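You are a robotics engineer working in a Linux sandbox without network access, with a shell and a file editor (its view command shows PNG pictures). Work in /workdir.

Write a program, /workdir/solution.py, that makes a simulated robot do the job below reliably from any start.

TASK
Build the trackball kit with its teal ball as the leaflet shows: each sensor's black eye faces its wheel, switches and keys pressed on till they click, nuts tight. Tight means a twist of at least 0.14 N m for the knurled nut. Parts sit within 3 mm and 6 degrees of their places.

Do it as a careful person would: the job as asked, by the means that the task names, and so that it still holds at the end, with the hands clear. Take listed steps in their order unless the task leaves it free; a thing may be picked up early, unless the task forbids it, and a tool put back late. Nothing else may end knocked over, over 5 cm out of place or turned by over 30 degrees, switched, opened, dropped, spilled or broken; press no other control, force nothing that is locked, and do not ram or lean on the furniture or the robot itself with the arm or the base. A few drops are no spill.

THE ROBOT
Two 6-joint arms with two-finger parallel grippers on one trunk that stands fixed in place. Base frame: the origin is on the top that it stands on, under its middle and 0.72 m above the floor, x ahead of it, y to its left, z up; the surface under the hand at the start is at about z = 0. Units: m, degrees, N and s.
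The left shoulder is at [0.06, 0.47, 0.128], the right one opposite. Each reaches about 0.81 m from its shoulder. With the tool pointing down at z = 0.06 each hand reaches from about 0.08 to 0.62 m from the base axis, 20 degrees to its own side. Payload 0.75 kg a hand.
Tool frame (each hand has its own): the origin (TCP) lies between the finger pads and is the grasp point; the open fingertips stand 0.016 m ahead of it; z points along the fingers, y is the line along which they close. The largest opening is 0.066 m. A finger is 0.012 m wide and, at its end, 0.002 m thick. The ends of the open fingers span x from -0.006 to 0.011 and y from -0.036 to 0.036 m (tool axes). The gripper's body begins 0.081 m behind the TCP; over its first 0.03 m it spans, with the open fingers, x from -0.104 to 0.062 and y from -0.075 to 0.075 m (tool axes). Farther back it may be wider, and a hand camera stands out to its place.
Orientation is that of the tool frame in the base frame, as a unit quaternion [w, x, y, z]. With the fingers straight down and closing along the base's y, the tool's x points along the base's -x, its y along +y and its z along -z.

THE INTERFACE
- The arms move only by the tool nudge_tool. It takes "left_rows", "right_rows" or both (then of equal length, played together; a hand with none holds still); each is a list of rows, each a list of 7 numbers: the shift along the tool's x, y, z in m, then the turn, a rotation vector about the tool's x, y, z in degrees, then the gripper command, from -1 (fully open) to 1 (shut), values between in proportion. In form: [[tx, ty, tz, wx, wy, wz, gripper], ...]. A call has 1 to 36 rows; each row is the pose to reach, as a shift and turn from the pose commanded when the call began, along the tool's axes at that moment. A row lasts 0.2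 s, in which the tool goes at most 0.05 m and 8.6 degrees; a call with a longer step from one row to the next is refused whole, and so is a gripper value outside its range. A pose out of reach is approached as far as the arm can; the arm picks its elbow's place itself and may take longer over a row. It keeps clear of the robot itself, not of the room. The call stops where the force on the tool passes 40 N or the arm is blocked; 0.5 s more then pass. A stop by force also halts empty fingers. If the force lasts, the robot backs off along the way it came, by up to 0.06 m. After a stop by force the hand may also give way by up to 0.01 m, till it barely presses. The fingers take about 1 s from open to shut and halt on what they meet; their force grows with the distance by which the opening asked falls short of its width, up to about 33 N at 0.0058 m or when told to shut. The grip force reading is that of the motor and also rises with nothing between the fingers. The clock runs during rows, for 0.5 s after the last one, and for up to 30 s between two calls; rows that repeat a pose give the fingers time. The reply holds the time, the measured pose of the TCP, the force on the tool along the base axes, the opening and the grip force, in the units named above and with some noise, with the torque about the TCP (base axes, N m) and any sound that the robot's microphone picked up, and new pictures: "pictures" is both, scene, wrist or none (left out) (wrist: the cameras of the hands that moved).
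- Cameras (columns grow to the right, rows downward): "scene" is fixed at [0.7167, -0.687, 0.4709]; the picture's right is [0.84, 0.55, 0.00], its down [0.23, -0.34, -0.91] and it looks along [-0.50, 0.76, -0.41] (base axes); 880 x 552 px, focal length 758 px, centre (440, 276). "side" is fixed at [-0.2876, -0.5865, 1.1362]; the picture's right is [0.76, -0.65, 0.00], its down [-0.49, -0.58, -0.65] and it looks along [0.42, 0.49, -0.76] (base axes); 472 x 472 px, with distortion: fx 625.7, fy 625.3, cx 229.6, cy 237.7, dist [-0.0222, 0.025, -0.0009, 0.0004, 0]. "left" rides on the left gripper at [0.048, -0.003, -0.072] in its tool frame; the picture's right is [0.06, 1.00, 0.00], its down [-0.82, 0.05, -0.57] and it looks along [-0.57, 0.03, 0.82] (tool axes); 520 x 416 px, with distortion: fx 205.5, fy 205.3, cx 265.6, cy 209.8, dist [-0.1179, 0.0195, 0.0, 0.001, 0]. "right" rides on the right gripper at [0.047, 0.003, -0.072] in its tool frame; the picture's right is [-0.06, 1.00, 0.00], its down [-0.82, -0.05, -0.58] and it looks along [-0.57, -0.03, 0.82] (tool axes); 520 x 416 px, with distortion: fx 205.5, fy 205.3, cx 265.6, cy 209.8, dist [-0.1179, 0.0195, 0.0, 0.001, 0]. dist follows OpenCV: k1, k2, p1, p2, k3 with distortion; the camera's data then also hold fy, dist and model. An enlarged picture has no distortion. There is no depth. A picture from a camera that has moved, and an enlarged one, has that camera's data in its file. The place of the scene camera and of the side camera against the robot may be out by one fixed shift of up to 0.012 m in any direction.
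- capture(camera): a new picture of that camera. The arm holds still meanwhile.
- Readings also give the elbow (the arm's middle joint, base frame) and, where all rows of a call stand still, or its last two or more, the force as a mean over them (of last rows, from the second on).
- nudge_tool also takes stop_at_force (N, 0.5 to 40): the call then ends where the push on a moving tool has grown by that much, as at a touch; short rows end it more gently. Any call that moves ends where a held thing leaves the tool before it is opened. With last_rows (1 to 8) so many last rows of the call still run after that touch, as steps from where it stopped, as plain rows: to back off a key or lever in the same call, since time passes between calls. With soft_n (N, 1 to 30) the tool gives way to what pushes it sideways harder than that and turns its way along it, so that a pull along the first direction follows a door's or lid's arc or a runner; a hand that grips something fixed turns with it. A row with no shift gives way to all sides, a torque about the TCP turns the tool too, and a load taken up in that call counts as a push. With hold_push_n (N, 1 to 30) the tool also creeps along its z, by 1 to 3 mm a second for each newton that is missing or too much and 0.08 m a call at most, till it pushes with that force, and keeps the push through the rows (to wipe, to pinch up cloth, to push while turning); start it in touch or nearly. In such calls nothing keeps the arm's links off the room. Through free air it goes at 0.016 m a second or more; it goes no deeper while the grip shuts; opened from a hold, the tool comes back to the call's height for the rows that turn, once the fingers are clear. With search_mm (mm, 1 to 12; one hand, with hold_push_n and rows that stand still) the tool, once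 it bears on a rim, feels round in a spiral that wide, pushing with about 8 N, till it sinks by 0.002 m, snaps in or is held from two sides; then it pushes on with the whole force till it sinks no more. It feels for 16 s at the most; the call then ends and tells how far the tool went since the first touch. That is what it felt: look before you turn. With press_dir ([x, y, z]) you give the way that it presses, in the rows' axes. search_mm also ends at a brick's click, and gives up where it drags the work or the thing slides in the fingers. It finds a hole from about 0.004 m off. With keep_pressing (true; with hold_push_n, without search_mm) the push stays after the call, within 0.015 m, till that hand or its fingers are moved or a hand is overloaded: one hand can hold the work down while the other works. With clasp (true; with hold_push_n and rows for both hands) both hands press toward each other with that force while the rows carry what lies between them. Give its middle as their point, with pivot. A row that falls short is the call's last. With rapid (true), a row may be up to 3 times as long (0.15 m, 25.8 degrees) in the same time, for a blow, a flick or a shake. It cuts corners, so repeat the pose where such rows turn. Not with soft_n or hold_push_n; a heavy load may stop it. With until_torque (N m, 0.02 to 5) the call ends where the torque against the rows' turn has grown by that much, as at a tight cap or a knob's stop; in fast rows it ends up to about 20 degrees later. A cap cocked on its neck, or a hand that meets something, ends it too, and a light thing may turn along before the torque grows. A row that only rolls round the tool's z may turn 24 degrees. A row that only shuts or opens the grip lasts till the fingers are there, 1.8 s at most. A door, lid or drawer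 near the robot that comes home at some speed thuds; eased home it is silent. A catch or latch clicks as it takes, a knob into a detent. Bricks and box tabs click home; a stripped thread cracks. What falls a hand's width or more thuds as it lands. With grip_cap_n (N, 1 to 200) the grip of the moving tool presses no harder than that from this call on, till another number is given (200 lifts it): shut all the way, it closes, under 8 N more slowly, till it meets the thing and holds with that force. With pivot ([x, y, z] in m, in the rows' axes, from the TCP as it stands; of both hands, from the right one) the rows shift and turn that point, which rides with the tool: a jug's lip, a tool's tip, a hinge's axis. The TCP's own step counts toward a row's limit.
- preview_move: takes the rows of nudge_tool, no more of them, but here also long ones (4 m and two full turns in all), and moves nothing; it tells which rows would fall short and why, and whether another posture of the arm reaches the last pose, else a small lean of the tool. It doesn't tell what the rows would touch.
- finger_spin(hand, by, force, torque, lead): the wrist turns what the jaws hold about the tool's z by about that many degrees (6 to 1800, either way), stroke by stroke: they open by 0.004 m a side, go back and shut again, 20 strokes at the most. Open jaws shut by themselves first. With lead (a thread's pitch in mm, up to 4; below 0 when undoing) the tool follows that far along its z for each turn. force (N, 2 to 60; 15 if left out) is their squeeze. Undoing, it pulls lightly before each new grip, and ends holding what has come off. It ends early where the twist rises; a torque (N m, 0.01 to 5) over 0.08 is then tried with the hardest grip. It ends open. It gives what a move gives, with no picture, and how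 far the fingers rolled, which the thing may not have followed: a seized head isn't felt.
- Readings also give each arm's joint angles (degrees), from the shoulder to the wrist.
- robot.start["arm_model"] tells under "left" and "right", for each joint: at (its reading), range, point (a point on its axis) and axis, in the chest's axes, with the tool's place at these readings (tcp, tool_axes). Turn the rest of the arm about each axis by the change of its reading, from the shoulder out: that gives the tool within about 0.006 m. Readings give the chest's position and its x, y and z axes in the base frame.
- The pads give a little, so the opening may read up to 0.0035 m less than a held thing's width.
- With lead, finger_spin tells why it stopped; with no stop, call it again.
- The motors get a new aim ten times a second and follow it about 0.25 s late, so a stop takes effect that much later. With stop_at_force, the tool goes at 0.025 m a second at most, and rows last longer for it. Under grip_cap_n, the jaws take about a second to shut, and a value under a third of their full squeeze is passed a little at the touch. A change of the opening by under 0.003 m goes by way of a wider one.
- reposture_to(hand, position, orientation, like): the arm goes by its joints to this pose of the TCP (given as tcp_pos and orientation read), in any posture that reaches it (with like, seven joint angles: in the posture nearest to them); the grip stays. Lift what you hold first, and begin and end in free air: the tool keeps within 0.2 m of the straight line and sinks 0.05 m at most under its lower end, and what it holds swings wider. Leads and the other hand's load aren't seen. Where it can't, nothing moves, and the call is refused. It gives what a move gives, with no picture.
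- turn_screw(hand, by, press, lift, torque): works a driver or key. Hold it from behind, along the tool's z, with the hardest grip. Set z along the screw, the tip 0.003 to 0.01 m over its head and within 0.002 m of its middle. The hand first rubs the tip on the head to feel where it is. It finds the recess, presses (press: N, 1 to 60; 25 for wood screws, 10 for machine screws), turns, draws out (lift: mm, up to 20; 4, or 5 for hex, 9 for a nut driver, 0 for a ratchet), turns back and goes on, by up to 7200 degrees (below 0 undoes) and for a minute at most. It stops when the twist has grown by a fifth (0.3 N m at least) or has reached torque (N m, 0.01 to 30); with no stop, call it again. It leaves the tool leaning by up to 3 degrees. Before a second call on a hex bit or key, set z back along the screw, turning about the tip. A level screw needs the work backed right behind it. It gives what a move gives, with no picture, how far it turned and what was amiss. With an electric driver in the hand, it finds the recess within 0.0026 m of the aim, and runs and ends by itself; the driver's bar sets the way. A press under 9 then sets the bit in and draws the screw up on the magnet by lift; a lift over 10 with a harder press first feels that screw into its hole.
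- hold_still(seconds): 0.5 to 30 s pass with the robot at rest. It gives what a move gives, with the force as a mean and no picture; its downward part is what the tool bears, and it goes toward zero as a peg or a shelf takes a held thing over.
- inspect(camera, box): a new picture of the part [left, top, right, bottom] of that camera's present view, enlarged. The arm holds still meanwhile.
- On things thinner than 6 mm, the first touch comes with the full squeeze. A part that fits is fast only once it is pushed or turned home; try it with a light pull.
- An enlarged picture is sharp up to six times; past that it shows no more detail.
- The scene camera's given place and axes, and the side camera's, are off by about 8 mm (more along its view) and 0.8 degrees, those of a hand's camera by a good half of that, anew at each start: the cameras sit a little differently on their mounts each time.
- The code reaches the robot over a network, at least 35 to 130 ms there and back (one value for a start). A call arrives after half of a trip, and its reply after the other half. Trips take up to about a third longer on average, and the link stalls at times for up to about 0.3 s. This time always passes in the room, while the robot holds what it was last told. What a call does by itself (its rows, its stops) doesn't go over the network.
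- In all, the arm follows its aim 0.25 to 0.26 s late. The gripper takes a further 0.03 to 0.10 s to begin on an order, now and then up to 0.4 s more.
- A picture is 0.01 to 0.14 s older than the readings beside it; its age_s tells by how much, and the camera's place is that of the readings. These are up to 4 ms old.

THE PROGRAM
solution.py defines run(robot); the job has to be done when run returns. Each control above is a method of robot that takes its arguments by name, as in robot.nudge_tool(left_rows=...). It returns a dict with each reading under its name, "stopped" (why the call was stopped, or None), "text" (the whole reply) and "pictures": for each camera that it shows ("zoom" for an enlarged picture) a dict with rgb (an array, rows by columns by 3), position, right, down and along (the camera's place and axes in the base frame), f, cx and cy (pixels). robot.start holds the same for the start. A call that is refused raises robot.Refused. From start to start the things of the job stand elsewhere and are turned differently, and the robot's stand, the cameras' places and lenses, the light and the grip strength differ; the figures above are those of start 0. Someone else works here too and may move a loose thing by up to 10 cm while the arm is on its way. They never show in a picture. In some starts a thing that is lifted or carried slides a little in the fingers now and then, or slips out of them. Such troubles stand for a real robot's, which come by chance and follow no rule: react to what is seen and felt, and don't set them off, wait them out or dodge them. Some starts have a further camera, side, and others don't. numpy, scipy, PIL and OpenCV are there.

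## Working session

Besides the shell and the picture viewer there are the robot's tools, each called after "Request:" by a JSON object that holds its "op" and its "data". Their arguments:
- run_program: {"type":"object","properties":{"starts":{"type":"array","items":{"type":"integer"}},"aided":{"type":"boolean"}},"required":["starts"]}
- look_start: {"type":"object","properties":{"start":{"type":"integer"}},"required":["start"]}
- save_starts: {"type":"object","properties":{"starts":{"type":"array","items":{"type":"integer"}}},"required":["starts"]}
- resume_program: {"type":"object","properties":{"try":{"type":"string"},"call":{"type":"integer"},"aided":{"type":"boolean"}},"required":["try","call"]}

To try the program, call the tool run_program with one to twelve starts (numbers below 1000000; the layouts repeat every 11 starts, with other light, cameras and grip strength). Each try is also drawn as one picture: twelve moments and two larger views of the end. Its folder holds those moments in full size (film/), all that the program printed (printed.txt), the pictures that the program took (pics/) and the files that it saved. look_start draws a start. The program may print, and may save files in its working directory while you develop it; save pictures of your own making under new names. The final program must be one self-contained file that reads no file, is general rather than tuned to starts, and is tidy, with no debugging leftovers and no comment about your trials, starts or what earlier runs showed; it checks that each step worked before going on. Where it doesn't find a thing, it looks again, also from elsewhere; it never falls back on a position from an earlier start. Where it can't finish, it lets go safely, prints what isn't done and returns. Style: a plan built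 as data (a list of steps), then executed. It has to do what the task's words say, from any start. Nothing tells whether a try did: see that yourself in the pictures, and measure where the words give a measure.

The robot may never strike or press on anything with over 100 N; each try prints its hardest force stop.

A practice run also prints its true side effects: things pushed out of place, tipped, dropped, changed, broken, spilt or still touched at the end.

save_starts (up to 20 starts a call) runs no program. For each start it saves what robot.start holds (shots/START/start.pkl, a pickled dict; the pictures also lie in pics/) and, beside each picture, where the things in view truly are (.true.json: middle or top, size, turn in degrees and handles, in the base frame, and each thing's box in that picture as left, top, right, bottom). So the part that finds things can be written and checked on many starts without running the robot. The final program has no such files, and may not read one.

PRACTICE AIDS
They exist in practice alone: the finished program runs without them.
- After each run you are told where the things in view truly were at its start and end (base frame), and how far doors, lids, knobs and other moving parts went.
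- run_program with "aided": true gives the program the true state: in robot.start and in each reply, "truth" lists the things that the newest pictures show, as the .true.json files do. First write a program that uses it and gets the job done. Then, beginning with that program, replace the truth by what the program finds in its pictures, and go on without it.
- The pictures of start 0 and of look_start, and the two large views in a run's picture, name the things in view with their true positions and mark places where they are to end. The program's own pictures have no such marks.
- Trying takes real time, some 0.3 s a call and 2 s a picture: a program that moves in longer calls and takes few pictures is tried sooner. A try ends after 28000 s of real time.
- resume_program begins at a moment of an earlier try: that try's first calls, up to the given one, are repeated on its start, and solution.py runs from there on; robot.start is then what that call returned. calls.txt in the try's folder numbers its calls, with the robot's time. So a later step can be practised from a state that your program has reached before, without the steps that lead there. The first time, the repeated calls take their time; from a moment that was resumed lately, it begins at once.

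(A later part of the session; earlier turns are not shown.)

```bash
cd /workdir; cat src/d_arm.py src/i_routes.py
```

```text
# ---------------------------------------------------------------- the arms

DOWN = spin(y=180)
JOINTS = [0, 1, 3, 4, 5, 6]
BIG_JOINTS = np.array([1, 1, 1, 0, 0, 0])
FULL_OPENING = 66.0
FRICTION = np.radians([0.28, 0.5, 0.38, 0.15, 0.1, 0.35])  # lag of each joint behind its aim
SAG = np.radians([0, 0.21, 0.17, 0.1, 0.1, 0]) / 100  # under the arm's weight, for a millimetre of lever
TOUCH = 11.0  # N; more than the joints' friction shows as in free air
STIFFNESS = 1000 * np.array([43.0, 265, 227, 10, 37, 10])  # N mm for a radian


class Setback(Exception):
    """Something went wrong that another attempt may mend."""


def camera_pose(picture):
    axes = np.array([picture["right"], picture["down"], picture["along"]]).T
    return frame(Rotation.from_matrix(axes).as_matrix(), 1000 * np.asarray(picture["position"]))


class Linkage:
    """Kinematics of one arm: waist, shoulder, elbow and a wrist of roll, pitch and roll."""

    def __init__(self, start, side):
        model = start["arm_model"][side]
        points = 1000 * np.array(model["point"])[JOINTS]
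        mirror = -model["axis"][0][2]
        self.signs = np.array([mirror, 1, 1, mirror, 1, mirror])
        self.limits = np.radians(model["range"])[JOINTS]
        self.shoulder = points[1] + np.round(1000 * np.array(start["chest position"]))
        self.upper, self.fore = length(points[2] - points[1]), length(points[4] - points[2])
        self.hand = length(1000 * np.array(model["tcp"]) - points[4])
        outward, _, upward = carry(spin(z=mirror * model["at"][0]), points[2] - points[1])
        self.crook = np.arctan2(outward, upward) - np.radians(model["at"][1])

    def pose(self, angles):
        waist, shoulder, elbow, twist, pitch, roll = np.degrees(angles)
        lean = angles[1] + self.crook
        return (shift(*self.shoulder) @ spin(z=-waist)
                @ shift(self.upper * np.sin(lean), 0, self.upper * np.cos(lean))
                @ spin(y=shoulder + elbow) @ shift(z=self.fore)
                @ spin(z=-twist) @ spin(y=pitch) @ spin(z=-roll) @ shift(z=self.hand))

    def rates(self, angles):
        """The tool's twist for a turn of each joint."""
        here = self.pose(angles)
        return np.array([twist_between(here, self.pose(angles + 1e-4 * one)) for one in np.eye(6)]).T / 1e-4

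    def sag(self, angles):
        return SAG * self.rates(angles)[2]

    def solve(self, poses):
        """Joint angles, elbow up, for one tool pose or a stack of them."""
        x, y, z = np.moveaxis(poses[..., :3, 3] - self.hand * poses[..., :3, 2] - self.shoulder, -1, 0)
        bearing, radius = np.arctan2(y, x), np.hypot(x, y)
        bend = np.arccos(np.clip((radius ** 2 + z ** 2 - self.upper ** 2 - self.fore ** 2)
                                 / (2 * self.upper * self.fore), -1, 1))
        lean = np.arctan2(radius, z) - np.arctan2(self.fore * np.sin(bend), self.upper + self.fore * np.cos(bend))
        forearm = Rotation.from_euler("ZY", np.stack([bearing, lean + bend], -1)).as_matrix()
        wrist = np.swapaxes(forearm, -1, -2) @ poses[..., :3, :3]
        return np.stack([-bearing, lean - self.crook, bend + self.crook,
                         -np.arctan2(wrist[..., 1, 2], wrist[..., 0, 2]),
                         np.arccos(np.clip(wrist[..., 2, 2], -1, 1)),
                         -np.arctan2(wrist[..., 2, 1], -wrist[..., 2, 0])], -1)

    def leeway(self, angles):
        """Degrees left before a joint's limit, the straight wrist or, counting half, the stretched elbow."""
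        low = np.maximum(self.limits[:, 0], np.radians([-180, -180, 22, -180, 8, -180]))
        high = np.minimum(self.limits[:, 1], np.radians([180, 180, 160, 180, 180, 180]))
        return np.degrees(np.minimum((angles - low) * [1, 1, 0.5, 1, 1, 1], high - angles).min(-1))

    def between(self, start, end, parts):
        """Tool poses on the way: straight, but bowed round the shoulder, and turned by the joints."""
        first, last = self.solve(start), self.solve(end)
        nearest = min(300.0, *(length((pose[:3, 3] - self.shoulder)[:2]) for pose in (start, end)))
        poses = []
        for part in parts:
            place = (1 - part) * start[:3, 3] + part * end[:3, 3] - self.shoulder
            place[:2] *= max(1.0, nearest / length(place[:2]))
            jointwise = self.pose((1 - part) * first + part * last)
            straight = frame(jointwise, place + self.shoulder)
            poses.append(straight if self.leeway(self.solve(straight)) > -2 else jointwise)
        return np.array(poses)


class Arm:
    """One arm, moved by true poses: the offsets, sag and friction of its joints are allowed for."""

    def __init__(self, robot, side, sounds):
        self.robot, self.side, self.sign = robot, side, 1 if side == "left" else -1
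        self.sounds = sounds  # a list that both arms add to
        self.links = Linkage(robot.start, side)
        self.offsets = np.zeros(6)  # true joint angles less the readings
        self.stand = np.zeros(3)  # the shoulder's true place less its given one
        self.friction = FRICTION.copy()
        self.grip = -1.0
        self.read(robot.start)
        self.lead = self.links.sag(self.angles)  # the motors' aims less the readings
        self.lens = robot.start["pictures"][side]
        self.mount = inverse(self.pose) @ camera_pose(self.lens)
        self.table_tone = None

    def read(self, reply):
        self.reply = reply
        self.sounds.append(reply.get("heard") or "")
        w, x, y, z = reply[self.side + "_orientation"]
        self.angles = self.links.solve(frame(Rotation.from_quat([x, y, z, w]).as_matrix(),
                                             1000 * np.array(reply[self.side + "_tcp_pos"])))
        self.width = 1000 * reply[self.side + "_gripper_width"]
        return reply

    def pose_at(self, angles):
        return shift(*self.stand) @ self.links.pose(angles + self.offsets)

    @property
    def pose(self):
        return self.pose_at(self.angles)

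    def angles_for(self, poses):
        return self.links.solve(shift(*-self.stand) @ poses) - self.offsets

    def leeway(self, poses):
        return self.links.leeway(self.angles_for(poses))

    def send(self, aims, **options):
        """Play joint aims as rows; what the joints fail to follow is kept as their lead."""
        start, steps = inverse(self.links.pose(self.angles + self.lead)), []
        for first, second in itertools.pairwise((self.angles + self.lead, *aims)):
            stride = twist_between(self.links.pose(first), self.links.pose(second))
            count = int(max(length(stride[:3]) / 44, np.degrees(length(stride[3:])) / 7.6)) + 1
            steps += [start @ self.links.pose(aim) for aim in np.linspace(first, second, count + 1)[1:]]
        return self.play([np.r_[step[:3, 3] / 1000, np.degrees(rotvec(step))] for step in steps], aims[-1], **options)

    def play(self, rows, last_aim, **options):
        rows = [np.r_[row, self.grip].tolist() for row in rows]
        self.read(self.robot.nudge_tool(**{self.side + "_rows": rows}, **options))
        fell_short = self.reply["stopped"] or "out of reach" in self.reply["text"]
        self.lead = self.links.sag(self.angles) if fell_short else last_aim - self.angles
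        return self.reply

    def roll(self, turn, pace=23.0, **options):
        """Turn the last joint alone, clockwise as seen from behind the hand."""
        rows = [(0, 0, 0, 0, 0, part) for part in np.linspace(0, turn, int(abs(turn) / pace) + 2)[1:]]
        return self.play(rows, self.angles + self.lead - np.radians([0, 0, 0, 0, 0, turn]), **options)

    def roll_freely(self, angle):
        """Bring the last joint to an angle with nothing in the fingers, which tells its lead."""
        turn = np.degrees(self.angles[5]) - angle
        if not self.roll(turn)["stopped"] and abs(turn) > 2:
            self.lead[5] = -0.7 * np.sign(turn) * FRICTION[5]

    def inch(self):
        """Roll on by a few degrees; give the twist that the wrist then works against."""
        self.play([(0, 0, 0, 0, 0, 3)] * 4, self.angles + self.lead - np.radians([0, 0, 0, 0, 0, 3]))
        return -np.dot(self.reply[self.side + "_ft_torque"], self.pose[:3, 2])

    def drive(self, poses, rest=False, push=0.0, free=True):
        """Lead the tool through poses, a row apart, pressing down with push newtons.

        With rest the motors end unstrained, so that the arm does not creep on.
        In free air, what the joints miss corrects the estimate of their friction.
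        """
        goals = self.angles_for(np.asarray(poses))
        sense = np.clip((goals - np.vstack([[self.angles] * 3, goals])[:-3]) / np.radians(0.07), -1, 1)
        aims = goals + self.friction * sense
        if push:
            aims -= push * self.links.rates(self.angles)[2] / STIFFNESS
        if rest:
            aims = np.vstack([aims, aims[-1], goals[-1]])
        aims += [self.links.sag(aim) for aim in aims]
        for part in np.array_split(aims, len(aims) // 31 + 1):
            if self.send(part)["stopped"]:
                raise Setback(self.reply["stopped"])
        if free:
            miss = np.clip(goals[-1] - self.angles, -0.01, 0.01) * (np.abs(sense[-1]) == 1)
            self.friction = np.clip(self.friction + 0.2 * miss * sense[-1], 0.3 * FRICTION, FRICTION + 0.004)
            self.lead = self.lead - 0.35 * miss

    def move(self, *targets, pace=26.0):
        """Go through the target poses, easing in and out, and come to rest."""
        poses = []
        for start, end in itertools.pairwise((self.pose, *targets)):
            sample = self.links.between(start, end, np.linspace(0, 1, 9))
            steps = np.array([twist_between(a, b) for a, b in itertools.pairwise(sample)])
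            travel, turning = (8 * np.linalg.norm(part, axis=1).max() for part in np.hsplit(steps, 2))
            rows = max(travel / pace, np.degrees(turning) / 5.2)
            parts = np.linspace(0, 1, int(rows) + 3 * (rows > 0.01))[1:]
            poses += list(self.links.between(start, end, parts - 0.07 * np.sin(2 * np.pi * parts)))
        if poses:
            self.drive(poses, rest=True)

    def steer(self, target, drop, point, **options):
        """Sink by drop, with the wrist alone keeping a point of the tool over its place in target."""
        here = self.pose
        target = shift(z=here[2, 3] - drop - target[2, 3]) @ target
        pivot = carry(target, point)
        planned, present = (carry(pose, [0, 0, -self.links.hand]) for pose in (target, here))
        swing = frame(rotation(np.cross(unit(planned - pivot), unit(present - [0, 0, drop] - pivot))))
        self.drive([shift(*pivot) @ swing @ shift(*-pivot) @ target], **options)
        return here[2, 3] - self.pose[2, 3]

    def lower(self, target, point=TIPS):
        """Come straight down onto a pose in free air, in ever shorter steps."""
        for count in range(16):
            *aside, height = carry(self.pose, point) - carry(target, point)
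            if height < 0.7 and (length(aside) < 0.6 + 0.1 * count or height < -1.2):
                break
            self.steer(target, np.clip(height, 0, np.clip(0.45 * height, 2.5, 10)), point)
            if self.reply[self.side + "_force"][2] > TOUCH:
                break

    def relax(self, keep=-0.3):
        """Take the strain off the motors, but for a share of the joints' friction."""
        sag = self.links.sag(self.angles)
        self.send([self.angles + sag + keep * np.clip(self.lead - sag, -self.friction, self.friction) * BIG_JOINTS])

    def set_opening(self, width, **options):
        self.grip = 1 - 2 * np.clip(width / FULL_OPENING, 0, 1)
        self.send([self.angles + self.lead], **options)

    def framed(self, view):
        """The view with its camera and the fingers where the present calibration puts them."""
        tool = self.pose_at(view.angles)
        return view.placed(tool @ self.mount, finger_shape(view.width).only_solids().at(tool))

    def snap(self, box):
        reply = self.robot.inspect(camera=self.side, box=[int(edge) for edge in box])
        self.sounds.append(reply.get("heard") or "")
        return self.framed(View(reply["pictures"]["zoom"], self))

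    def look(self, point, radius):
        """An enlarged picture of the space within radius of a point."""
        x, y, depth = carry(inverse(self.pose @ self.mount), point)
        flat = (np.array([x, y]) + radius * np.array([[-1.25, 0], [0, -1], [1.25, 0], [0, 1]])) / depth
        squared = np.minimum((flat ** 2).sum(1, keepdims=True), 3.0)
        k1, k2 = self.lens["dist"][:2]
        pixels = flat * (1 + k1 * squared + k2 * squared ** 2) * self.lens["f"] + [self.lens["cx"], self.lens["cy"]]
        whole = np.array(self.lens["rgb"].shape[1::-1])
        half = whole / 2 * np.clip((np.ptp(pixels, axis=0) / whole).max(), 1 / 6, 1)
        middle = np.clip(pixels.mean(0), half, whole - half)
        return self.snap(np.r_[middle - half, middle + half])


# ---------------------------------------------------------------- choosing holds and routes

GAPS = (2.5, 4.5, 7.0)  # room beside a thing that the fingers may open to
RELAY_COST = 9.0  # of setting a thing down to take it anew, in the units of a hold's cost
RELAY_SPOTS = ((190, 0), (250, 60), (250, -60), (330, 200), (330, -200))


def fill(shape, counts):
    """Points throughout a shape whose solids have eight corners."""
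    u, v, w = (part.ravel() for part in np.meshgrid(*(np.linspace(0, 1, count) for count in counts)))
    face = np.array([u * v, (1 - u) * v, (1 - u) * (1 - v), u * (1 - v)])
    return np.vstack([np.vstack([face * (1 - w), face * w]).T @ corners for corners, *_ in shape.solids])


def tip_points(opening):
    return fill(Shape((), finger_shape(opening).solids[::4]), (5, 3, 7))


def shank_points(opening):
    return fill(Shape((), finger_shape(opening).solids[1::4]), (7, 4, 6))


HAND_POINTS = fill(join(prism(span(*extent[:4]), *extent[4:], "robot") for extent in (
    (-27, 31, -64, 64, -81, -44), (-17, 17, -75, 75, -110, -81), (35, 62, -22, 22, -95, -70),
    (-104, -30, -22, 22, -150, -95), (-35, 35, -35, 35, -230, -110))), (6, 11, 3))


class Relief:
    """The height of everything on the table: exact for the fingertips, and ever wider for the rest of the hand.

    With paring, all but the spared shape is taken to be narrower by that much.
    """

    def __init__(self, shape, clutter, padding=8, paring=0, spared=Shape()):
        self.exact = np.zeros_like(clutter)
        for solid in shape.solids:
            self.add(*solid[:3])
        self.exact = cv2.erode(self.exact, disc(paring))
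        for solid in spared.solids:
            self.add(*solid[:3])
        self.widened = cv2.dilate(self.exact, disc(3))
        self.padded = cv2.dilate(self.exact, disc(padding)) + 6
        self.clutter = clutter

    def add(self, corners, normals, limits):
        left, near, width, depth = cv2.boundingRect(cells(corners))
        rows, columns = np.nonzero(cv2.fillConvexPoly(np.zeros((depth, width), np.uint8),
                                                      cv2.convexHull(cells(corners) - np.int32([left, near])), 1))
        rows, columns, roofs = rows + near, columns + left, normals[:, 2] > 0.5
        tops = (limits[roofs] - (np.c_[columns, rows] + MAP_CORNER) @ normals[roofs, :2].T) / normals[roofs, 2]
        self.exact[rows, columns] = np.maximum(self.exact[rows, columns], tops.min(1, initial=corners[:, 2].max()))

    @staticmethod
    def headroom(heights, poses, points):
        """For each pose, the least height of the points over the map."""
        placings = (carry(pose, points) for pose in poses)
        return np.array([(placed[:, 2] - heights.T[tuple(cells(placed).T)]).min() for placed in placings])

    def room(self, tools, width):
        """For each tool pose: the widest free gap beside a thing of that width, and a cost for what is near."""
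        gaps, cost = np.zeros(len(tools)), 12.0 * (self.headroom(self.clutter, tools, HAND_POINTS) < 15)
        free = np.flatnonzero(self.headroom(self.padded, tools, HAND_POINTS) > 0)
        cost[free] += 3.0 * (self.headroom(self.widened, tools[free], shank_points(width)) < 1)
        for gap in GAPS:
            points = np.vstack([tip_points(width + 2 * gap), shank_points(width + 2 * gap)])
            free = free[self.headroom(self.exact, tools[free], points) > 1]
            gaps[free] = gap
            cost[free] += 4.0 * (self.headroom(self.clutter, tools[free], points) < 0)
        return gaps, np.where(gaps > 0, cost + 0.15 * (GAPS[-1] - gaps) ** 2, np.inf)


@dataclass
class Stay:
    """A thing at one pose. For each arm and hold: the cost, the best symmetry, and the gap that is free."""
    pose: np.ndarray
    where: str
    cost: np.ndarray
    symmetry: np.ndarray
    gap: np.ndarray


def assess(arms, relief, kind, pose, where, steepest=50.0, lean_cost=1.0, shunned=()):
    tools = pose @ kind.symmetries[:, None] @ kind.grips
    lean = np.degrees(np.arccos(np.clip(-tools[..., 2, 2], -1, 1)))
    cost, gaps = np.full((len(arms), *lean.shape), np.inf), np.zeros(lean.shape)
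    cant = np.abs(tools[..., 2, 1])
    upright = (lean < steepest) & (cant < (0.7 if where == "start" else 0.3))
    for arm, own in zip(arms, cost):
        if upright.any():
            leeway = np.minimum(arm.leeway(tools[upright]), arm.leeway(shift(z=45) @ tools[upright]))
            twist = np.abs(arm.angles_for(tools[upright])[:, [3, 5]]) @ [0.5, 0.25]
            own[upright] = np.where(leeway > 3, 40 / (np.abs(leeway) + 4) + twist, np.inf)
    overhang = 3 * np.round(6 * cant) * (where == "start" and not kind.axle)  # of a tilted thing, over the lower finger
    widths = kind.widths + 2 * overhang
    for width in np.unique(widths[upright]):
        chosen = np.isfinite(cost).any(0) & (widths == width)
        gaps[chosen], crowding = relief.room(tools[chosen], width)
        cost[:, chosen] += crowding + lean_cost * (lean[chosen] / 15) ** 1.3 + 2 * RELAY_COST * (cant[chosen] > 0.3)
    for tool in shunned:
        cost += RELAY_COST * (np.abs(tools - tool) < [0.3, 0.3, 0.3, 30]).all((-1, -2))
    best = cost.argmin(1)
    return Stay(pose, where, cost.min(1) + kind.costs, best, (gaps + overhang)[best, np.arange(len(kind.grips))])


@dataclass
class Route:
    """How to take a thing and where to put it: on its "seat" or, to take it anew, in a "slot" or on the "table"."""
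    arm: Arm
    grip: np.ndarray
    width: float
    gaps: tuple
    target: np.ndarray
    end: str
    cost: float


def free_spots(relief, kind, wishes):
    """For each wished place on the table, a roomy one near it."""
    space = cv2.distanceTransform(np.uint8(relief.exact + relief.clutter == 0), cv2.DIST_L2, 3)
    places = np.argwhere(space > kind.radius + 12)
    roominess = np.minimum(space[tuple(places.T)], kind.radius + 55)
    places = places[:, ::-1] + MAP_CORNER
    return sorted({tuple(places[(np.linalg.norm(places - wish, axis=1) - 2 * roominess).argmin()]) for wish in wishes})


def table_stays(arms, bench, thing):
    """The thing set down on some free places, in every steady way and as it lies now."""
    kind, relief, stays = thing.kind, Relief(bench.shape(without=thing), bench.clutter, padding=15), []
    present = min(kind.rests, key=lambda rest: length((rest - thing.pose)[2, :3]))
    rests = [rest for index, rest in enumerate(kind.rests) if index < kind.steady or rest is present]
    for spot, rest in itertools.product(free_spots(relief, kind, RELAY_SPOTS), rests):
        upright = rest[2, 2] > 0.999
        steepest = 20 if upright and kind is SENSORS else 50  # a leaning hand would topple a standing sensor
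        stays += [assess(arms, relief, kind, shift(*spot) @ spin(z=yaw) @ rest, "table", steepest)
                  for yaw in np.arange(0, 360 / kind.fold if upright else 360, 30)]
    return stays


def kit_stay(arms, bench, thing, step, end, turn=0):
    seat = bench.base @ shift(z=step.drop) @ step.seat @ spin(z=turn)
    relief = Relief(bench.shape(without=thing) + thing.kind.shape.at(seat), bench.clutter)
    return assess(arms, relief, thing.kind, seat, end, step.steepest, lean_cost=6.0)


def cheapest_route(arms, bench, thing, step, paring):
    """The first leg of the cheapest way to the step's seat, with the thing put down between if need be."""
    kind = thing.kind
    raised = shift(z=max(0.0, 0.5 - thing.shape.corners()[:, 2].min())) @ thing.pose
    relief = Relief(bench.shape(without=thing), bench.clutter, paring=paring, spared=thing.shape)
    here = assess(arms, relief, kind, raised, "start", shunned=bench.misgrips)
    goal = kit_stay(arms, bench, thing, step, "seat")
    stays, onward = [goal], goal.cost[None]
    if (here.cost + goal.cost).min() > RELAY_COST + 5:
        stays += table_stays(arms, bench, thing)
        stays += [kit_stay(arms, bench, thing, later, "slot", turn)
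                  for later in PLAN[PLAN.index(step):] if later.kind is SENSORS for turn in (0, 180)]
        costs = np.array([stay.cost for stay in stays[1:]])
        for _ in range(4):
            remaining = RELAY_COST + (costs + onward.min(0)).min((1, 2), keepdims=True)
            onward = np.concatenate([goal.cost[None], costs + remaining])
    total = here.cost + onward
    index, *hold = np.unravel_index(total.argmin(), total.shape)
    hold, there = tuple(hold), stays[index]
    first, second = kind.symmetries[here.symmetry[hold]], kind.symmetries[there.symmetry[hold]]
    return Route(arms[hold[0]], first @ kind.grips[hold[1]], kind.widths[hold[1]], (here.gap[hold], there.gap[hold]),
                 there.pose @ second @ inverse(first), there.where, total.min() + RELAY_COST * paring)


def plan_route(arms, bench, thing, step):
    """A route that keeps clear of everything, else one on which the fingers may brush the thing's neighbours."""
    for paring in (0, 3, 7, 11):
        route = cheapest_route(arms, bench, thing, step, paring)
        if np.isfinite(route.cost):
            break
    return route
```

```bash
cd /workdir; cat src/g_finding.py src/h_scout.py
```

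```text
# ---------------------------------------------------------------- recognising things

TABLE_TONE = np.float32([0, 0.085, 0.26])
ANY_HUE, ANY = (-90, 270), (-9, 9)
GLARE = ((84, 125), (0.12, 0.75), (0.1, 9))  # warm paints in the sun, where red and green run into the camera's limit
PAINTS = {  # ranges of hue, of vividness, and of lightness against the table; gloss makes a paint pale
    "red": [((0, 46), (0.38, 9), ANY), ((-15, 30), (0.22, 9), (0.1, 9))],
    "orange": [((50, 70), (0.62, 9), ANY), ((70, 84), (0.5, 9), (0, 9)), GLARE],
    "yellow": [((73, 100), (0.5, 9), ANY), GLARE],
    "green": [((120, 191), (0.17, 9), ANY)],
    "teal": [((185, 217), (0.25, 9), ANY)],
    "blue": [((212, 255), (0.25, 9), ANY)],
    "cork": [((52, 69), (0.34, 0.66), (-0.2, 9))],
    "tan": [((52, 88), (0.18, 0.7), ANY), GLARE],
    "wood": [((30, 72), (0.2, 0.7), ANY), GLARE],
    "walnut": [((-90, 65), ANY, (-9, 0.1)), (ANY_HUE, (0, 0.25), ANY)],
    "steel": [(ANY_HUE, (0, 0.33), ANY)],
    "black": [(ANY_HUE, (0, 0.25), (-9, -0.3))],
    "white": [(ANY_HUE, (0, 0.25), (-0.3, 9))],
}
SHARPNESS = {"faint": 0.016, "busy": 0.025, "sharp": 0.036}
RECOGNISED, SURE = 0.25, 0.36  # the least likeness of a find, and of one that ends the search
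FLAT_PAINTS = ("slate", "wood", "walnut")  # of broad faces that other things may lie on


@dataclass(eq=False)
class Thing:
    kind: Kind
    pose: np.ndarray
    likeness: float = 0.0  # by edges and paints
    quality: float = 0.0  # by edges alone

    @property
    def shape(self):
        return self.kind.shape.at(self.pose)

    @property
    def middle(self):
        return carry(self.pose, self.kind.middle)

    @property
    def evident(self):
        return self.likeness > SURE and self.quality > 0.68


def disc(radius):
    return cv2.getStructuringElement(cv2.MORPH_ELLIPSE, (2 * radius + 1, 2 * radius + 1))


@functools.lru_cache(maxsize=1)
def colours(photo, table_tone):
    """Hue, vividness and lightness, with the colour cast taken out by the table's known tone."""
    light, a, b = cv2.split(cv2.GaussianBlur(tones(photo), (0, 0), 0.8) + (TABLE_TONE - np.float32(table_tone)))
    return (np.degrees(np.arctan2(b, a)) + 90) % 360 - 90, np.hypot(a, b), light


def paint_mask(view, paint):
    """Where the picture has that paint, or edges of that sharpness in any colour."""
    if paint in SHARPNESS:
        detail = ((tones(view.photo) - cv2.GaussianBlur(tones(view.photo), (0, 0), 1.3)) ** 2).sum(2)
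        return cv2.GaussianBlur(detail, (0, 0), 1.2) > SHARPNESS[paint] ** 2
    values = colours(view.photo, tuple(view.arm.table_tone))
    return np.any([np.all([(low <= value) & (value < high) for value, (low, high) in zip(values, ranges)], axis=0)
                   for ranges in PAINTS[paint]], axis=0)


def paint_agreement(view, shape, blockers):
    """The share of the shape's paints that the picture has in the right places; glare counts little against it."""
    outline = view.project(shape.corners())
    pixels = np.stack(np.meshgrid(*np.linspace(outline.min(0), outline.max(0), 40).T), -1).reshape(-1, 2)
    pixels = pixels[view.shows(pixels)]
    _, which = (shape + blockers + view.fingers).first_hit(view.eye, view.rays(pixels))
    _, vividness, lightness = colours(view.photo, tuple(view.arm.table_tone))
    shares, weights = [0.9], [0.01]
    for paint in {solid[3] for solid in shape.solids} & set(PAINTS):
        own = np.isin(which, [k for k, solid in enumerate(shape.solids) if solid[3] == paint])
        if own.any():
            places = tuple(np.int32(pixels[own]).T[::-1])
            agrees, glares = paint_mask(view, paint)[places], (lightness[places] > 0.1) & (vividness[places] < 0.5)
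            shares.append(np.average(agrees, weights=np.where(glares & ~agrees, 0.15, 1)))
            weights.append(np.sqrt(own.sum()))
    return float(np.average(shares, weights=weights))


def judge(view, kind, fit, blockers, odds=1.0):
    """Weigh a fit by its paints, the less so the better its edges, unless only paint tells the kind."""
    if fit.samples <= 30:
        return Thing(kind, fit.pose, 0.0, fit.quality)
    agreement = paint_agreement(view, kind.shape.at(fit.pose), blockers)
    if not kind.by_paint:
        agreement += (1 - agreement) * np.clip(1.5 * (fit.all_round - 0.45), 0, 1)
    return Thing(kind, fit.pose, odds * fit.all_round * agreement, fit.quality)


def level_under(spot, shape):
    """The height of the broad face, or else of the table, that lies under a spot."""
    return max([0.0] + [corners[:, 2].max() for corners, normals, limits, paint in shape.solids if paint in FLAT_PAINTS
                        and (normals @ np.r_[spot[:2], corners[:, 2].mean()] < limits).all()])


def level_seen(view, spot, shape):
    """The height of the highest broad face, or else of the table, on the line of sight to a spot."""
    tops = [corners[:, 2].max() for corners, *_, paint in shape.solids if paint in FLAT_PAINTS]
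    return max([0.0] + [top for top in tops if level_under(view.on_level(view.project(spot), top), shape) == top])


def match_rests(view, kind, rests, spot, reach, blockers, odds, depth):
    """The thing that lies within reach of the spot in the one of the rests that edges and paints speak for most.

    Any rest but the usual one has those odds against it, and a height that is uncertain by depth.
    """
    scale = view.focal / length(spot - view.eye)
    cell = int(np.clip(kind.radius * scale / 20, 3, 8))
    level, guesses, things = level_seen(view, spot, blockers), [], []
    for rest in rests:
        period = 360 / kind.fold if abs(rest[2, 2]) > 0.999 else 360
        turned = []
        for yaw in np.arange(0, period, min(10, period / 3)):
            pose = shift(z=level) @ spin(z=yaw) @ rest
            middle = carry(pose, kind.middle)
            pose = shift(*(view.on_level(view.project(spot), middle[2]) - middle)) @ pose
            turned.append((*slide(view, kind.shape, pose, reach * scale, cell=cell), rest is kind.rests[0]))
        guesses += sorted(turned, key=lambda guess: -guess[0])[:4]
    for _, pose, usual in sorted(guesses, key=lambda guess: -guess[0])[:60]:
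        if reach > 30:
            _, pose = slide(view, kind.shape, pose, 25 * scale, cell=cell)
        deviation = spread(10, 10, 5, 1, 1, 10) if usual else spread(10, 10, depth, 5, 5, 10)
        fit = refine([(view, kind.shape, blockers)], pose, deviation, blurs=(1.3 * cell, 3, 1.6, 1.1))
        in_sight = fit.samples / (len(edge_samples(view, kind.shape.at(fit.pose), Shape())[0]) + 1)
        things.append(judge(view, kind, fit, blockers, min(1.0, 1.6 * in_sight) * (1.0 if usual else odds)))
    return max(things, key=lambda thing: thing.likeness)


def recognise(view, kind, spot, reach, blockers, upset=False):
    """The likeliest thing of a kind near the spot; an upset one may lie askew or on top of others."""
    things = [match_rests(view, kind, kind.rests, spot, reach, blockers, 0.93 if upset else 0.8, 4)]
    if upset and not things[0].evident:
        things += [match_rests(view, kind, shift(z=height) @ kind.tilts, spot, reach, blockers, 0.87, 8)
                   for height in ((0, 25) if blockers.solids else (0,))]
    return max(things, key=lambda thing: thing.likeness)


# ---------------------------------------------------------------- what is known of the table

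MAP_CORNER, MAP_SIZE = np.array([-150, -750]), (1000, 1500)  # maps have a cell for each millimetre
TRUNK = rod(50, 0, 45, "fixed") + rod(30, 0, 115, "fixed") + prism(span(-140, 20, -20, 20), 0, 400, "fixed")
ARM_FOOT = rod(112, 0, 40, "fixed") + box(204, 176, 0, 92, "fixed") + rod(75, 0, 170, "fixed")
WINDOWSILL = prism(span(682, 840, -740, 740), 170, 205, "fixed")


def cells(points):
    return np.clip(np.round(points[..., :2] - MAP_CORNER), 0, np.array(MAP_SIZE) - 1).astype(np.int32)


def silhouette(view, solids):
    mask = np.zeros(view.size[::-1], np.uint8)
    for corners, *_ in solids:
        if carry(inverse(view.camera), corners)[:, 2].min() > 1:
            cv2.fillConvexPoly(mask, cv2.convexHull(np.int32(np.round(view.project(corners)))), 1)
    return mask


def unexplained(views, paint, known):
    """A map of where the views have a paint that the known solids do not account for."""
    chart = np.zeros(MAP_SIZE[::-1], np.uint8)
    for view in views:
        flat = silhouette(view, [solid for solid in known.solids if solid[3] in FLAT_PAINTS])
        others = silhouette(view, [solid for solid in (known + view.fingers).solids if solid[3] not in FLAT_PAINTS])
        covered = cv2.dilate(others | (flat - cv2.erode(flat, disc(16))), disc(7))
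        corners = np.float32([[0, 0], [1, 0], [1, 1], [0, 1]] * view.size)
        warp = cv2.getPerspectiveTransform(corners, np.float32(view.on_level(corners, 12)[:, :2] - MAP_CORNER))
        mask = np.uint8(paint_mask(view, paint) & (covered == 0))
        chart |= cv2.warpPerspective(mask, warp, MAP_SIZE, flags=cv2.INTER_NEAREST)
    return chart


def patches(chart, gap):
    """The middle and radius of each patch of a map, gaps up to twice gap being bridged."""
    outlines, _ = cv2.findContours(cv2.dilate(chart, disc(gap)), cv2.RETR_LIST, cv2.CHAIN_APPROX_SIMPLE)
    circles = [cv2.minEnclosingCircle(outline) for outline in outlines if cv2.contourArea(outline, True) < 0]
    return [(np.r_[middle + MAP_CORNER, 12], radius - gap) for middle, radius in circles]


class Bench:
    """The kit as far as it is built, the loose things, and the heights of all that is unknown."""

    def __init__(self, arms):
        self.fixtures = TRUNK + WINDOWSILL + join(ARM_FOOT.at(shift(*arm.links.shoulder[:2])) for arm in arms)
        self.base = None
        self.kit = BASE
        self.loose = []
        self.seated = []  # things with their poses in the kit's frame
        self.lost = []  # things to look for near their last places
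        self.upset = []  # kinds of the things that were touched and are not yet seated
        self.mistakes = []  # sightings that a closer look did not bear out
        self.misgrips = []  # poses of the hand in which a grip has failed
        self.clutter = np.zeros(MAP_SIZE[::-1], np.float32)

    def shape(self, without=None):
        kit = Shape() if self.base is None else self.kit.at(self.base)
        things = join(thing.shape for thing in self.loose if thing is not without)
        return (self.fixtures + kit + things).only_solids()

    def around(self, spot, without=None):
        """The solids near a spot."""
        return Shape((), [solid for solid in self.shape(without).solids if solid[3] != "fixed"
                          and length(np.clip(spot, solid[0].min(0), solid[0].max(0)) - spot) < 70])

    def discard(self, thing):
        if thing in self.loose:
            self.loose.remove(thing)
            self.lost.append(thing)
            self.mistakes.append(thing)

    def knows(self, thing):
        others = self.loose + [Thing(part.kind, self.base @ part.pose) for part in self.seated]
        return any(other.kind is thing.kind and length((other.middle - thing.middle)[:2]) < thing.kind.radius
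                   for other in others)

    def refuted(self, thing):
        return sum(other.kind is thing.kind and length(other.middle - thing.middle) < 12 for other in self.mistakes) > 1

    def chart_clutter(self, views):
        """Take what the views leave unexplained for heaps, the higher the broader they are."""
        busy = cv2.morphologyEx(unexplained(views, "sharp", self.shape()), cv2.MORPH_CLOSE, disc(3))
        _, labels, stats, _ = cv2.connectedComponentsWithStats(busy)
        busy[(stats[:, cv2.CC_STAT_AREA] < 150)[labels]] = 0
        heaps = cv2.morphologyEx(busy, cv2.MORPH_CLOSE, disc(25))
        self.clutter = heaps * np.minimum(22 + 2 * cv2.distanceTransform(heaps, cv2.DIST_L2, 3), 300)


# ---------------------------------------------------------------- looking over the table

LANE_X, LANE_Z = 300.0, 200.0
STATIONS = {"left": (470, 335, 200, 70), "right": (-420, -275, -130)}
VANTAGES = ((0, 0), (50, -60), (-50, 40))  # successive sweeps are shifted ahead and outward by these
CALIBRATION_VIEWS = ((-90, 120, 0), (-45, 190, 12), (0, 100, 15), (45, 170, -8), (90, 110, 8), (135, 130, 0))
NEARBY = 160.0


def on_table(spot):
    return 0 < spot[0] < 700 and abs(spot[1]) < 570


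class Scout:
    """Finds things with the hand cameras, from a lane high above the table."""

    def __init__(self, arms, bench):
        self.arms, self.bench = arms, bench
        self.views, self.near = [], None
        self.vantages = itertools.cycle(VANTAGES)

    def station(self, arm, y, x=LANE_X):
        """The pose over the lane at y that is nearest to x."""
        poses = [shift(place, y, LANE_Z) @ spin(z=90 * arm.sign) @ DOWN
                 for place in np.linspace(np.clip(x, LANE_X - 100, LANE_X + 100), LANE_X, 6)]
        return next((pose for pose in poses if arm.leeway(pose) > 10), poses[-1])

    def enter_lane(self, arm, y, x=LANE_X):
        target = self.station(arm, y, x)
        if np.abs(twist_between(arm.pose, target) / spread(25, 25, 25, 10, 10, 10)).max() > 1:
            rise = max(0.0, 140 - arm.pose[2, 3])
            arm.move(*([shift(z=rise) @ arm.pose] if rise else []), target)

    def make_way(self, for_arm=None):
        for arm in self.arms:
            if arm is not for_arm:
                self.enter_lane(arm, STATIONS[arm.side][0])

    def sweep(self, near=None):
        """Take pictures of the whole table or the part near a spot, from other places than the last time."""
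        self.views, self.near, (ahead, outward) = [], near, next(self.vantages)
        for arm in self.arms:
            views = []
            for y in np.add(STATIONS[arm.side], arm.sign * outward):
                if near is None or abs(y - near[1]) < NEARBY:
                    self.make_way(arm)
                    arm.grip = -1.0
                    self.enter_lane(arm, y, LANE_X + ahead)
                    views += [arm.snap([left, 0, left + 250, 200]) for left in (30, 250)]
            if near is None:
                arm.table_tone = np.median([tones(view.photo)[:330:4, ::4].copy() for view in views], axis=(0, 1, 2))
            self.views += views

    def close_ups(self, leads):
        """An enlarged picture for each lead of a spot and its radius."""
        pictures = {}
        for index in sorted(range(len(leads)), key=lambda k: leads[k][0][1]):
            spot, radius = leads[index][:2]
            arm = self.arms[0 if spot[1] > 0 else 1]
            self.make_way(arm)
            self.enter_lane(arm, spot[1] + arm.sign * 35, spot[0])
            pictures[index] = arm.look(spot, radius + 20)
        return [pictures[index] for index in range(len(leads))]

    def search(self, wanted, cue=None):
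        """Sightings of the wanted kinds, the best first, from leads in the last sweep by their paints or the cue."""
        views, leads = [view.arm.framed(view) for view in self.views], []
        upset = [kind for kind in wanted if kind in self.bench.upset and cue in (None, kind.cue)]
        margin = 12 if upset else 0
        for paint in sorted({cue or kind.cue for kind in wanted}):
            known = self.bench.shape()
            if paint in PAINTS and any(kind.cue == paint for kind in upset):
                known = Shape((), [solid for solid in known.solids if solid[3] in (paint, "fixed")])
            for spot, radius in patches(unexplained(views, paint, known), 22 if paint == "blue" else 3):
                kinds = [kind for kind in dict.fromkeys(wanted)
                         if paint == (cue or kind.cue) and 0.3 * kind.radius < radius < 1.3 * kind.radius + 15]
                if kinds and on_table(spot) and (self.near is None or length((spot - self.near)[:2]) < NEARBY):
                    leads.append((spot, max(radius, *(kind.radius for kind in kinds)) + margin, kinds, radius))
        sightings = []
        for view, (spot, _, kinds, radius) in sorted(zip(self.close_ups(leads), leads), key=lambda x: -x[1][1]):
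            near = [thing.shape for thing in sightings if length(thing.middle - spot) < 70]
            blockers = self.bench.around(spot) + join(near).only_solids()
            found = [recognise(view, kind, spot, 10 + margin + abs(kind.radius - radius), blockers, kind in upset)
                     for kind in kinds]
            NOTE("lead", spot, radius, [(t.kind.name, t.likeness, t.pose) for t in found], view.call)
            thing = max(found, key=lambda thing: thing.likeness)
            if thing.likeness > RECOGNISED and on_table(thing.middle) and not self.bench.refuted(thing):
                corners = carry(thing.pose, thing.kind.hull)
                clearance = min(corner[2] - level_under(corner, blockers) for corner in corners)
                if clearance < 12 or not blockers.solids:
                    ray = thing.middle - view.eye
                    thing.pose = shift(*-clearance * ray / ray[2]) @ thing.pose
                sightings.append(thing)
        return sorted(sightings, key=lambda thing: -thing.likeness)

    def accept(self, sightings, wanted, least):
        for thing in sorted(sightings, key=lambda thing: -thing.likeness):
            if thing.likeness > least and thing.kind in self.missing(wanted) and not self.bench.knows(thing):
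                self.bench.loose.append(thing)

    def missing(self, wanted):
        wanted = list(wanted)
        for thing in self.bench.loose:
            if thing.kind in wanted:
                wanted.remove(thing.kind)
        return wanted

    def take_stock(self, wanted):
        """Find the wanted kinds anew in the last sweep, beginning with those on the rack."""
        self.bench.loose = []
        for rack in self.search([RACKS])[:1]:
            racked = [Thing(kind, rack.pose @ place) for kind, place in RACKED if kind in wanted]
            self.bench.loose.append(rack)
            for thing, view in zip(racked, self.close_ups([(thing.middle, thing.kind.radius) for thing in racked])):
                blockers = rack.shape.only_solids()
                fit = track(view, thing.kind.shape, thing.pose, spread(3, 3, 2, 1, 1, 2), blockers)
                thing = judge(view, thing.kind, fit, blockers)
                NOTE("racked", thing.kind.name, thing.likeness)
                if thing.likeness > RECOGNISED:
                    self.bench.loose.append(thing)
        self.add_missing(wanted)
        self.bench.chart_clutter([view.arm.framed(view) for view in self.views])

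    def add_missing(self, wanted):
        """Look for what is missing by paint, then by edges; a doubtful find will do if it is next or was upset."""
        sightings = self.search([kind for kind in self.missing(wanted) if kind.cue in PAINTS])
        self.accept(sightings, wanted, SURE)
        for cue in ("busy", "faint"):
            sightings += self.search(self.missing(wanted), cue)
            self.accept(sightings, wanted, SURE)
        self.accept(sightings, wanted[:1] + [kind for kind in wanted[1:] if kind in self.bench.upset], RECOGNISED)

    def locate(self, wanted):
        """See to it that the first of the wanted kinds is known: look where things were lost, then everywhere."""
        while self.bench.lost:
            thing = self.bench.lost.pop()
            self.sweep(thing.middle)
            self.add_missing([kind for kind in wanted if kind is thing.kind])
        if self.missing(wanted[:1]):
            self.follow_base()
            self.sweep()
            self.take_stock(wanted)
            NOTE('loose',[(t.kind.name,t.likeness,t.pose) for t in self.bench.loose])

    def find_base(self):
        self.bench.base = None
        for _ in range(2):
            self.sweep()
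            for thing in self.search([BASES]):
                self.bench.base = levelled(thing.pose)
                return
        raise Setback("the base was not found")

    def follow_base(self):
        """Find the kit, as far as it is built, in the neighbourhood of its last place."""
        kind = Kind("kit", self.bench.kit, "blue")
        for reach in (130, 20):
            spot = carry(self.bench.base, kind.middle)
            [view] = self.close_ups([(spot, kind.radius + reach)])
            thing = recognise(view, kind, spot, reach, Shape())
            NOTE("info", "follow", thing.likeness, twist_between(self.bench.base, thing.pose))
            if thing.likeness > RECOGNISED:
                self.bench.base = levelled(thing.pose)

    def calibrate(self):
        """Learn each camera's place from the fingers, and each arm's offsets from views of the base."""
        for arm in self.arms:
            self.enter_lane(arm, arm.sign * 400)
        for arm in self.arms:
            views = []
            for opening in (6, 30, FULL_OPENING):
                arm.set_opening(opening)
                views.append(arm.snap([170, 120, 370, 280]))
            set_mount(arm, views)
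        self.find_base()
        views = []
        for arm in self.arms:
            self.make_way(arm)
            spot = carry(self.bench.base, [0, -25, 20])
            outward = spot - arm.links.shoulder
            bearing = spin(z=np.degrees(np.arctan2(outward[1], outward[0])))
            for roll, distance, lean in CALIBRATION_VIEWS:
                for extra in range(0, 40, 5):
                    target = (shift(*spot) @ bearing @ spin(y=-lean - extra) @ spin(z=arm.sign * roll) @ DOWN
                              @ shift(-25, 0, -distance))
                    if arm.leeway(target) > 8:
                        arm.move(target)
                        views.append(arm.look(spot, 95))
                        break
        for deviation in (spread(20, 20, 10, 3, 3, 4), spread(4, 4, 4, 1, 1, 1)):
            placed = [view.arm.framed(view) for view in views]
            fits = [track(view, BASE, self.bench.base, deviation) for view in placed]
            fits = [refine([(view, BASE, Shape())], fit.pose, spread(20, 20, 20, 5, 5, 5), blurs=(1.6, 1.1))
                    for view, fit in zip(placed, fits)]
            sightings = [(view, fit) for view, fit in zip(placed, fits) if fit.quality > WELL_SEEN]
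            if any(sum(view.arm is arm for view, _ in sightings) < 2 for arm in self.arms):
                raise Setback("the base was not seen well enough to calibrate the arms")
            self.bench.base = adjust_arms(self.arms, sightings, self.bench.base)
            NOTE("calib", [fit.quality for fit in fits], self.bench.base, [(a.offsets, a.stand, a.mount, a.table_tone) for a in self.arms], [twist_between(self.bench.base, v.arm.framed(v).camera @ inverse(v.camera) @ f.pose) for v, f in sightings], [v.call for v in views])
```

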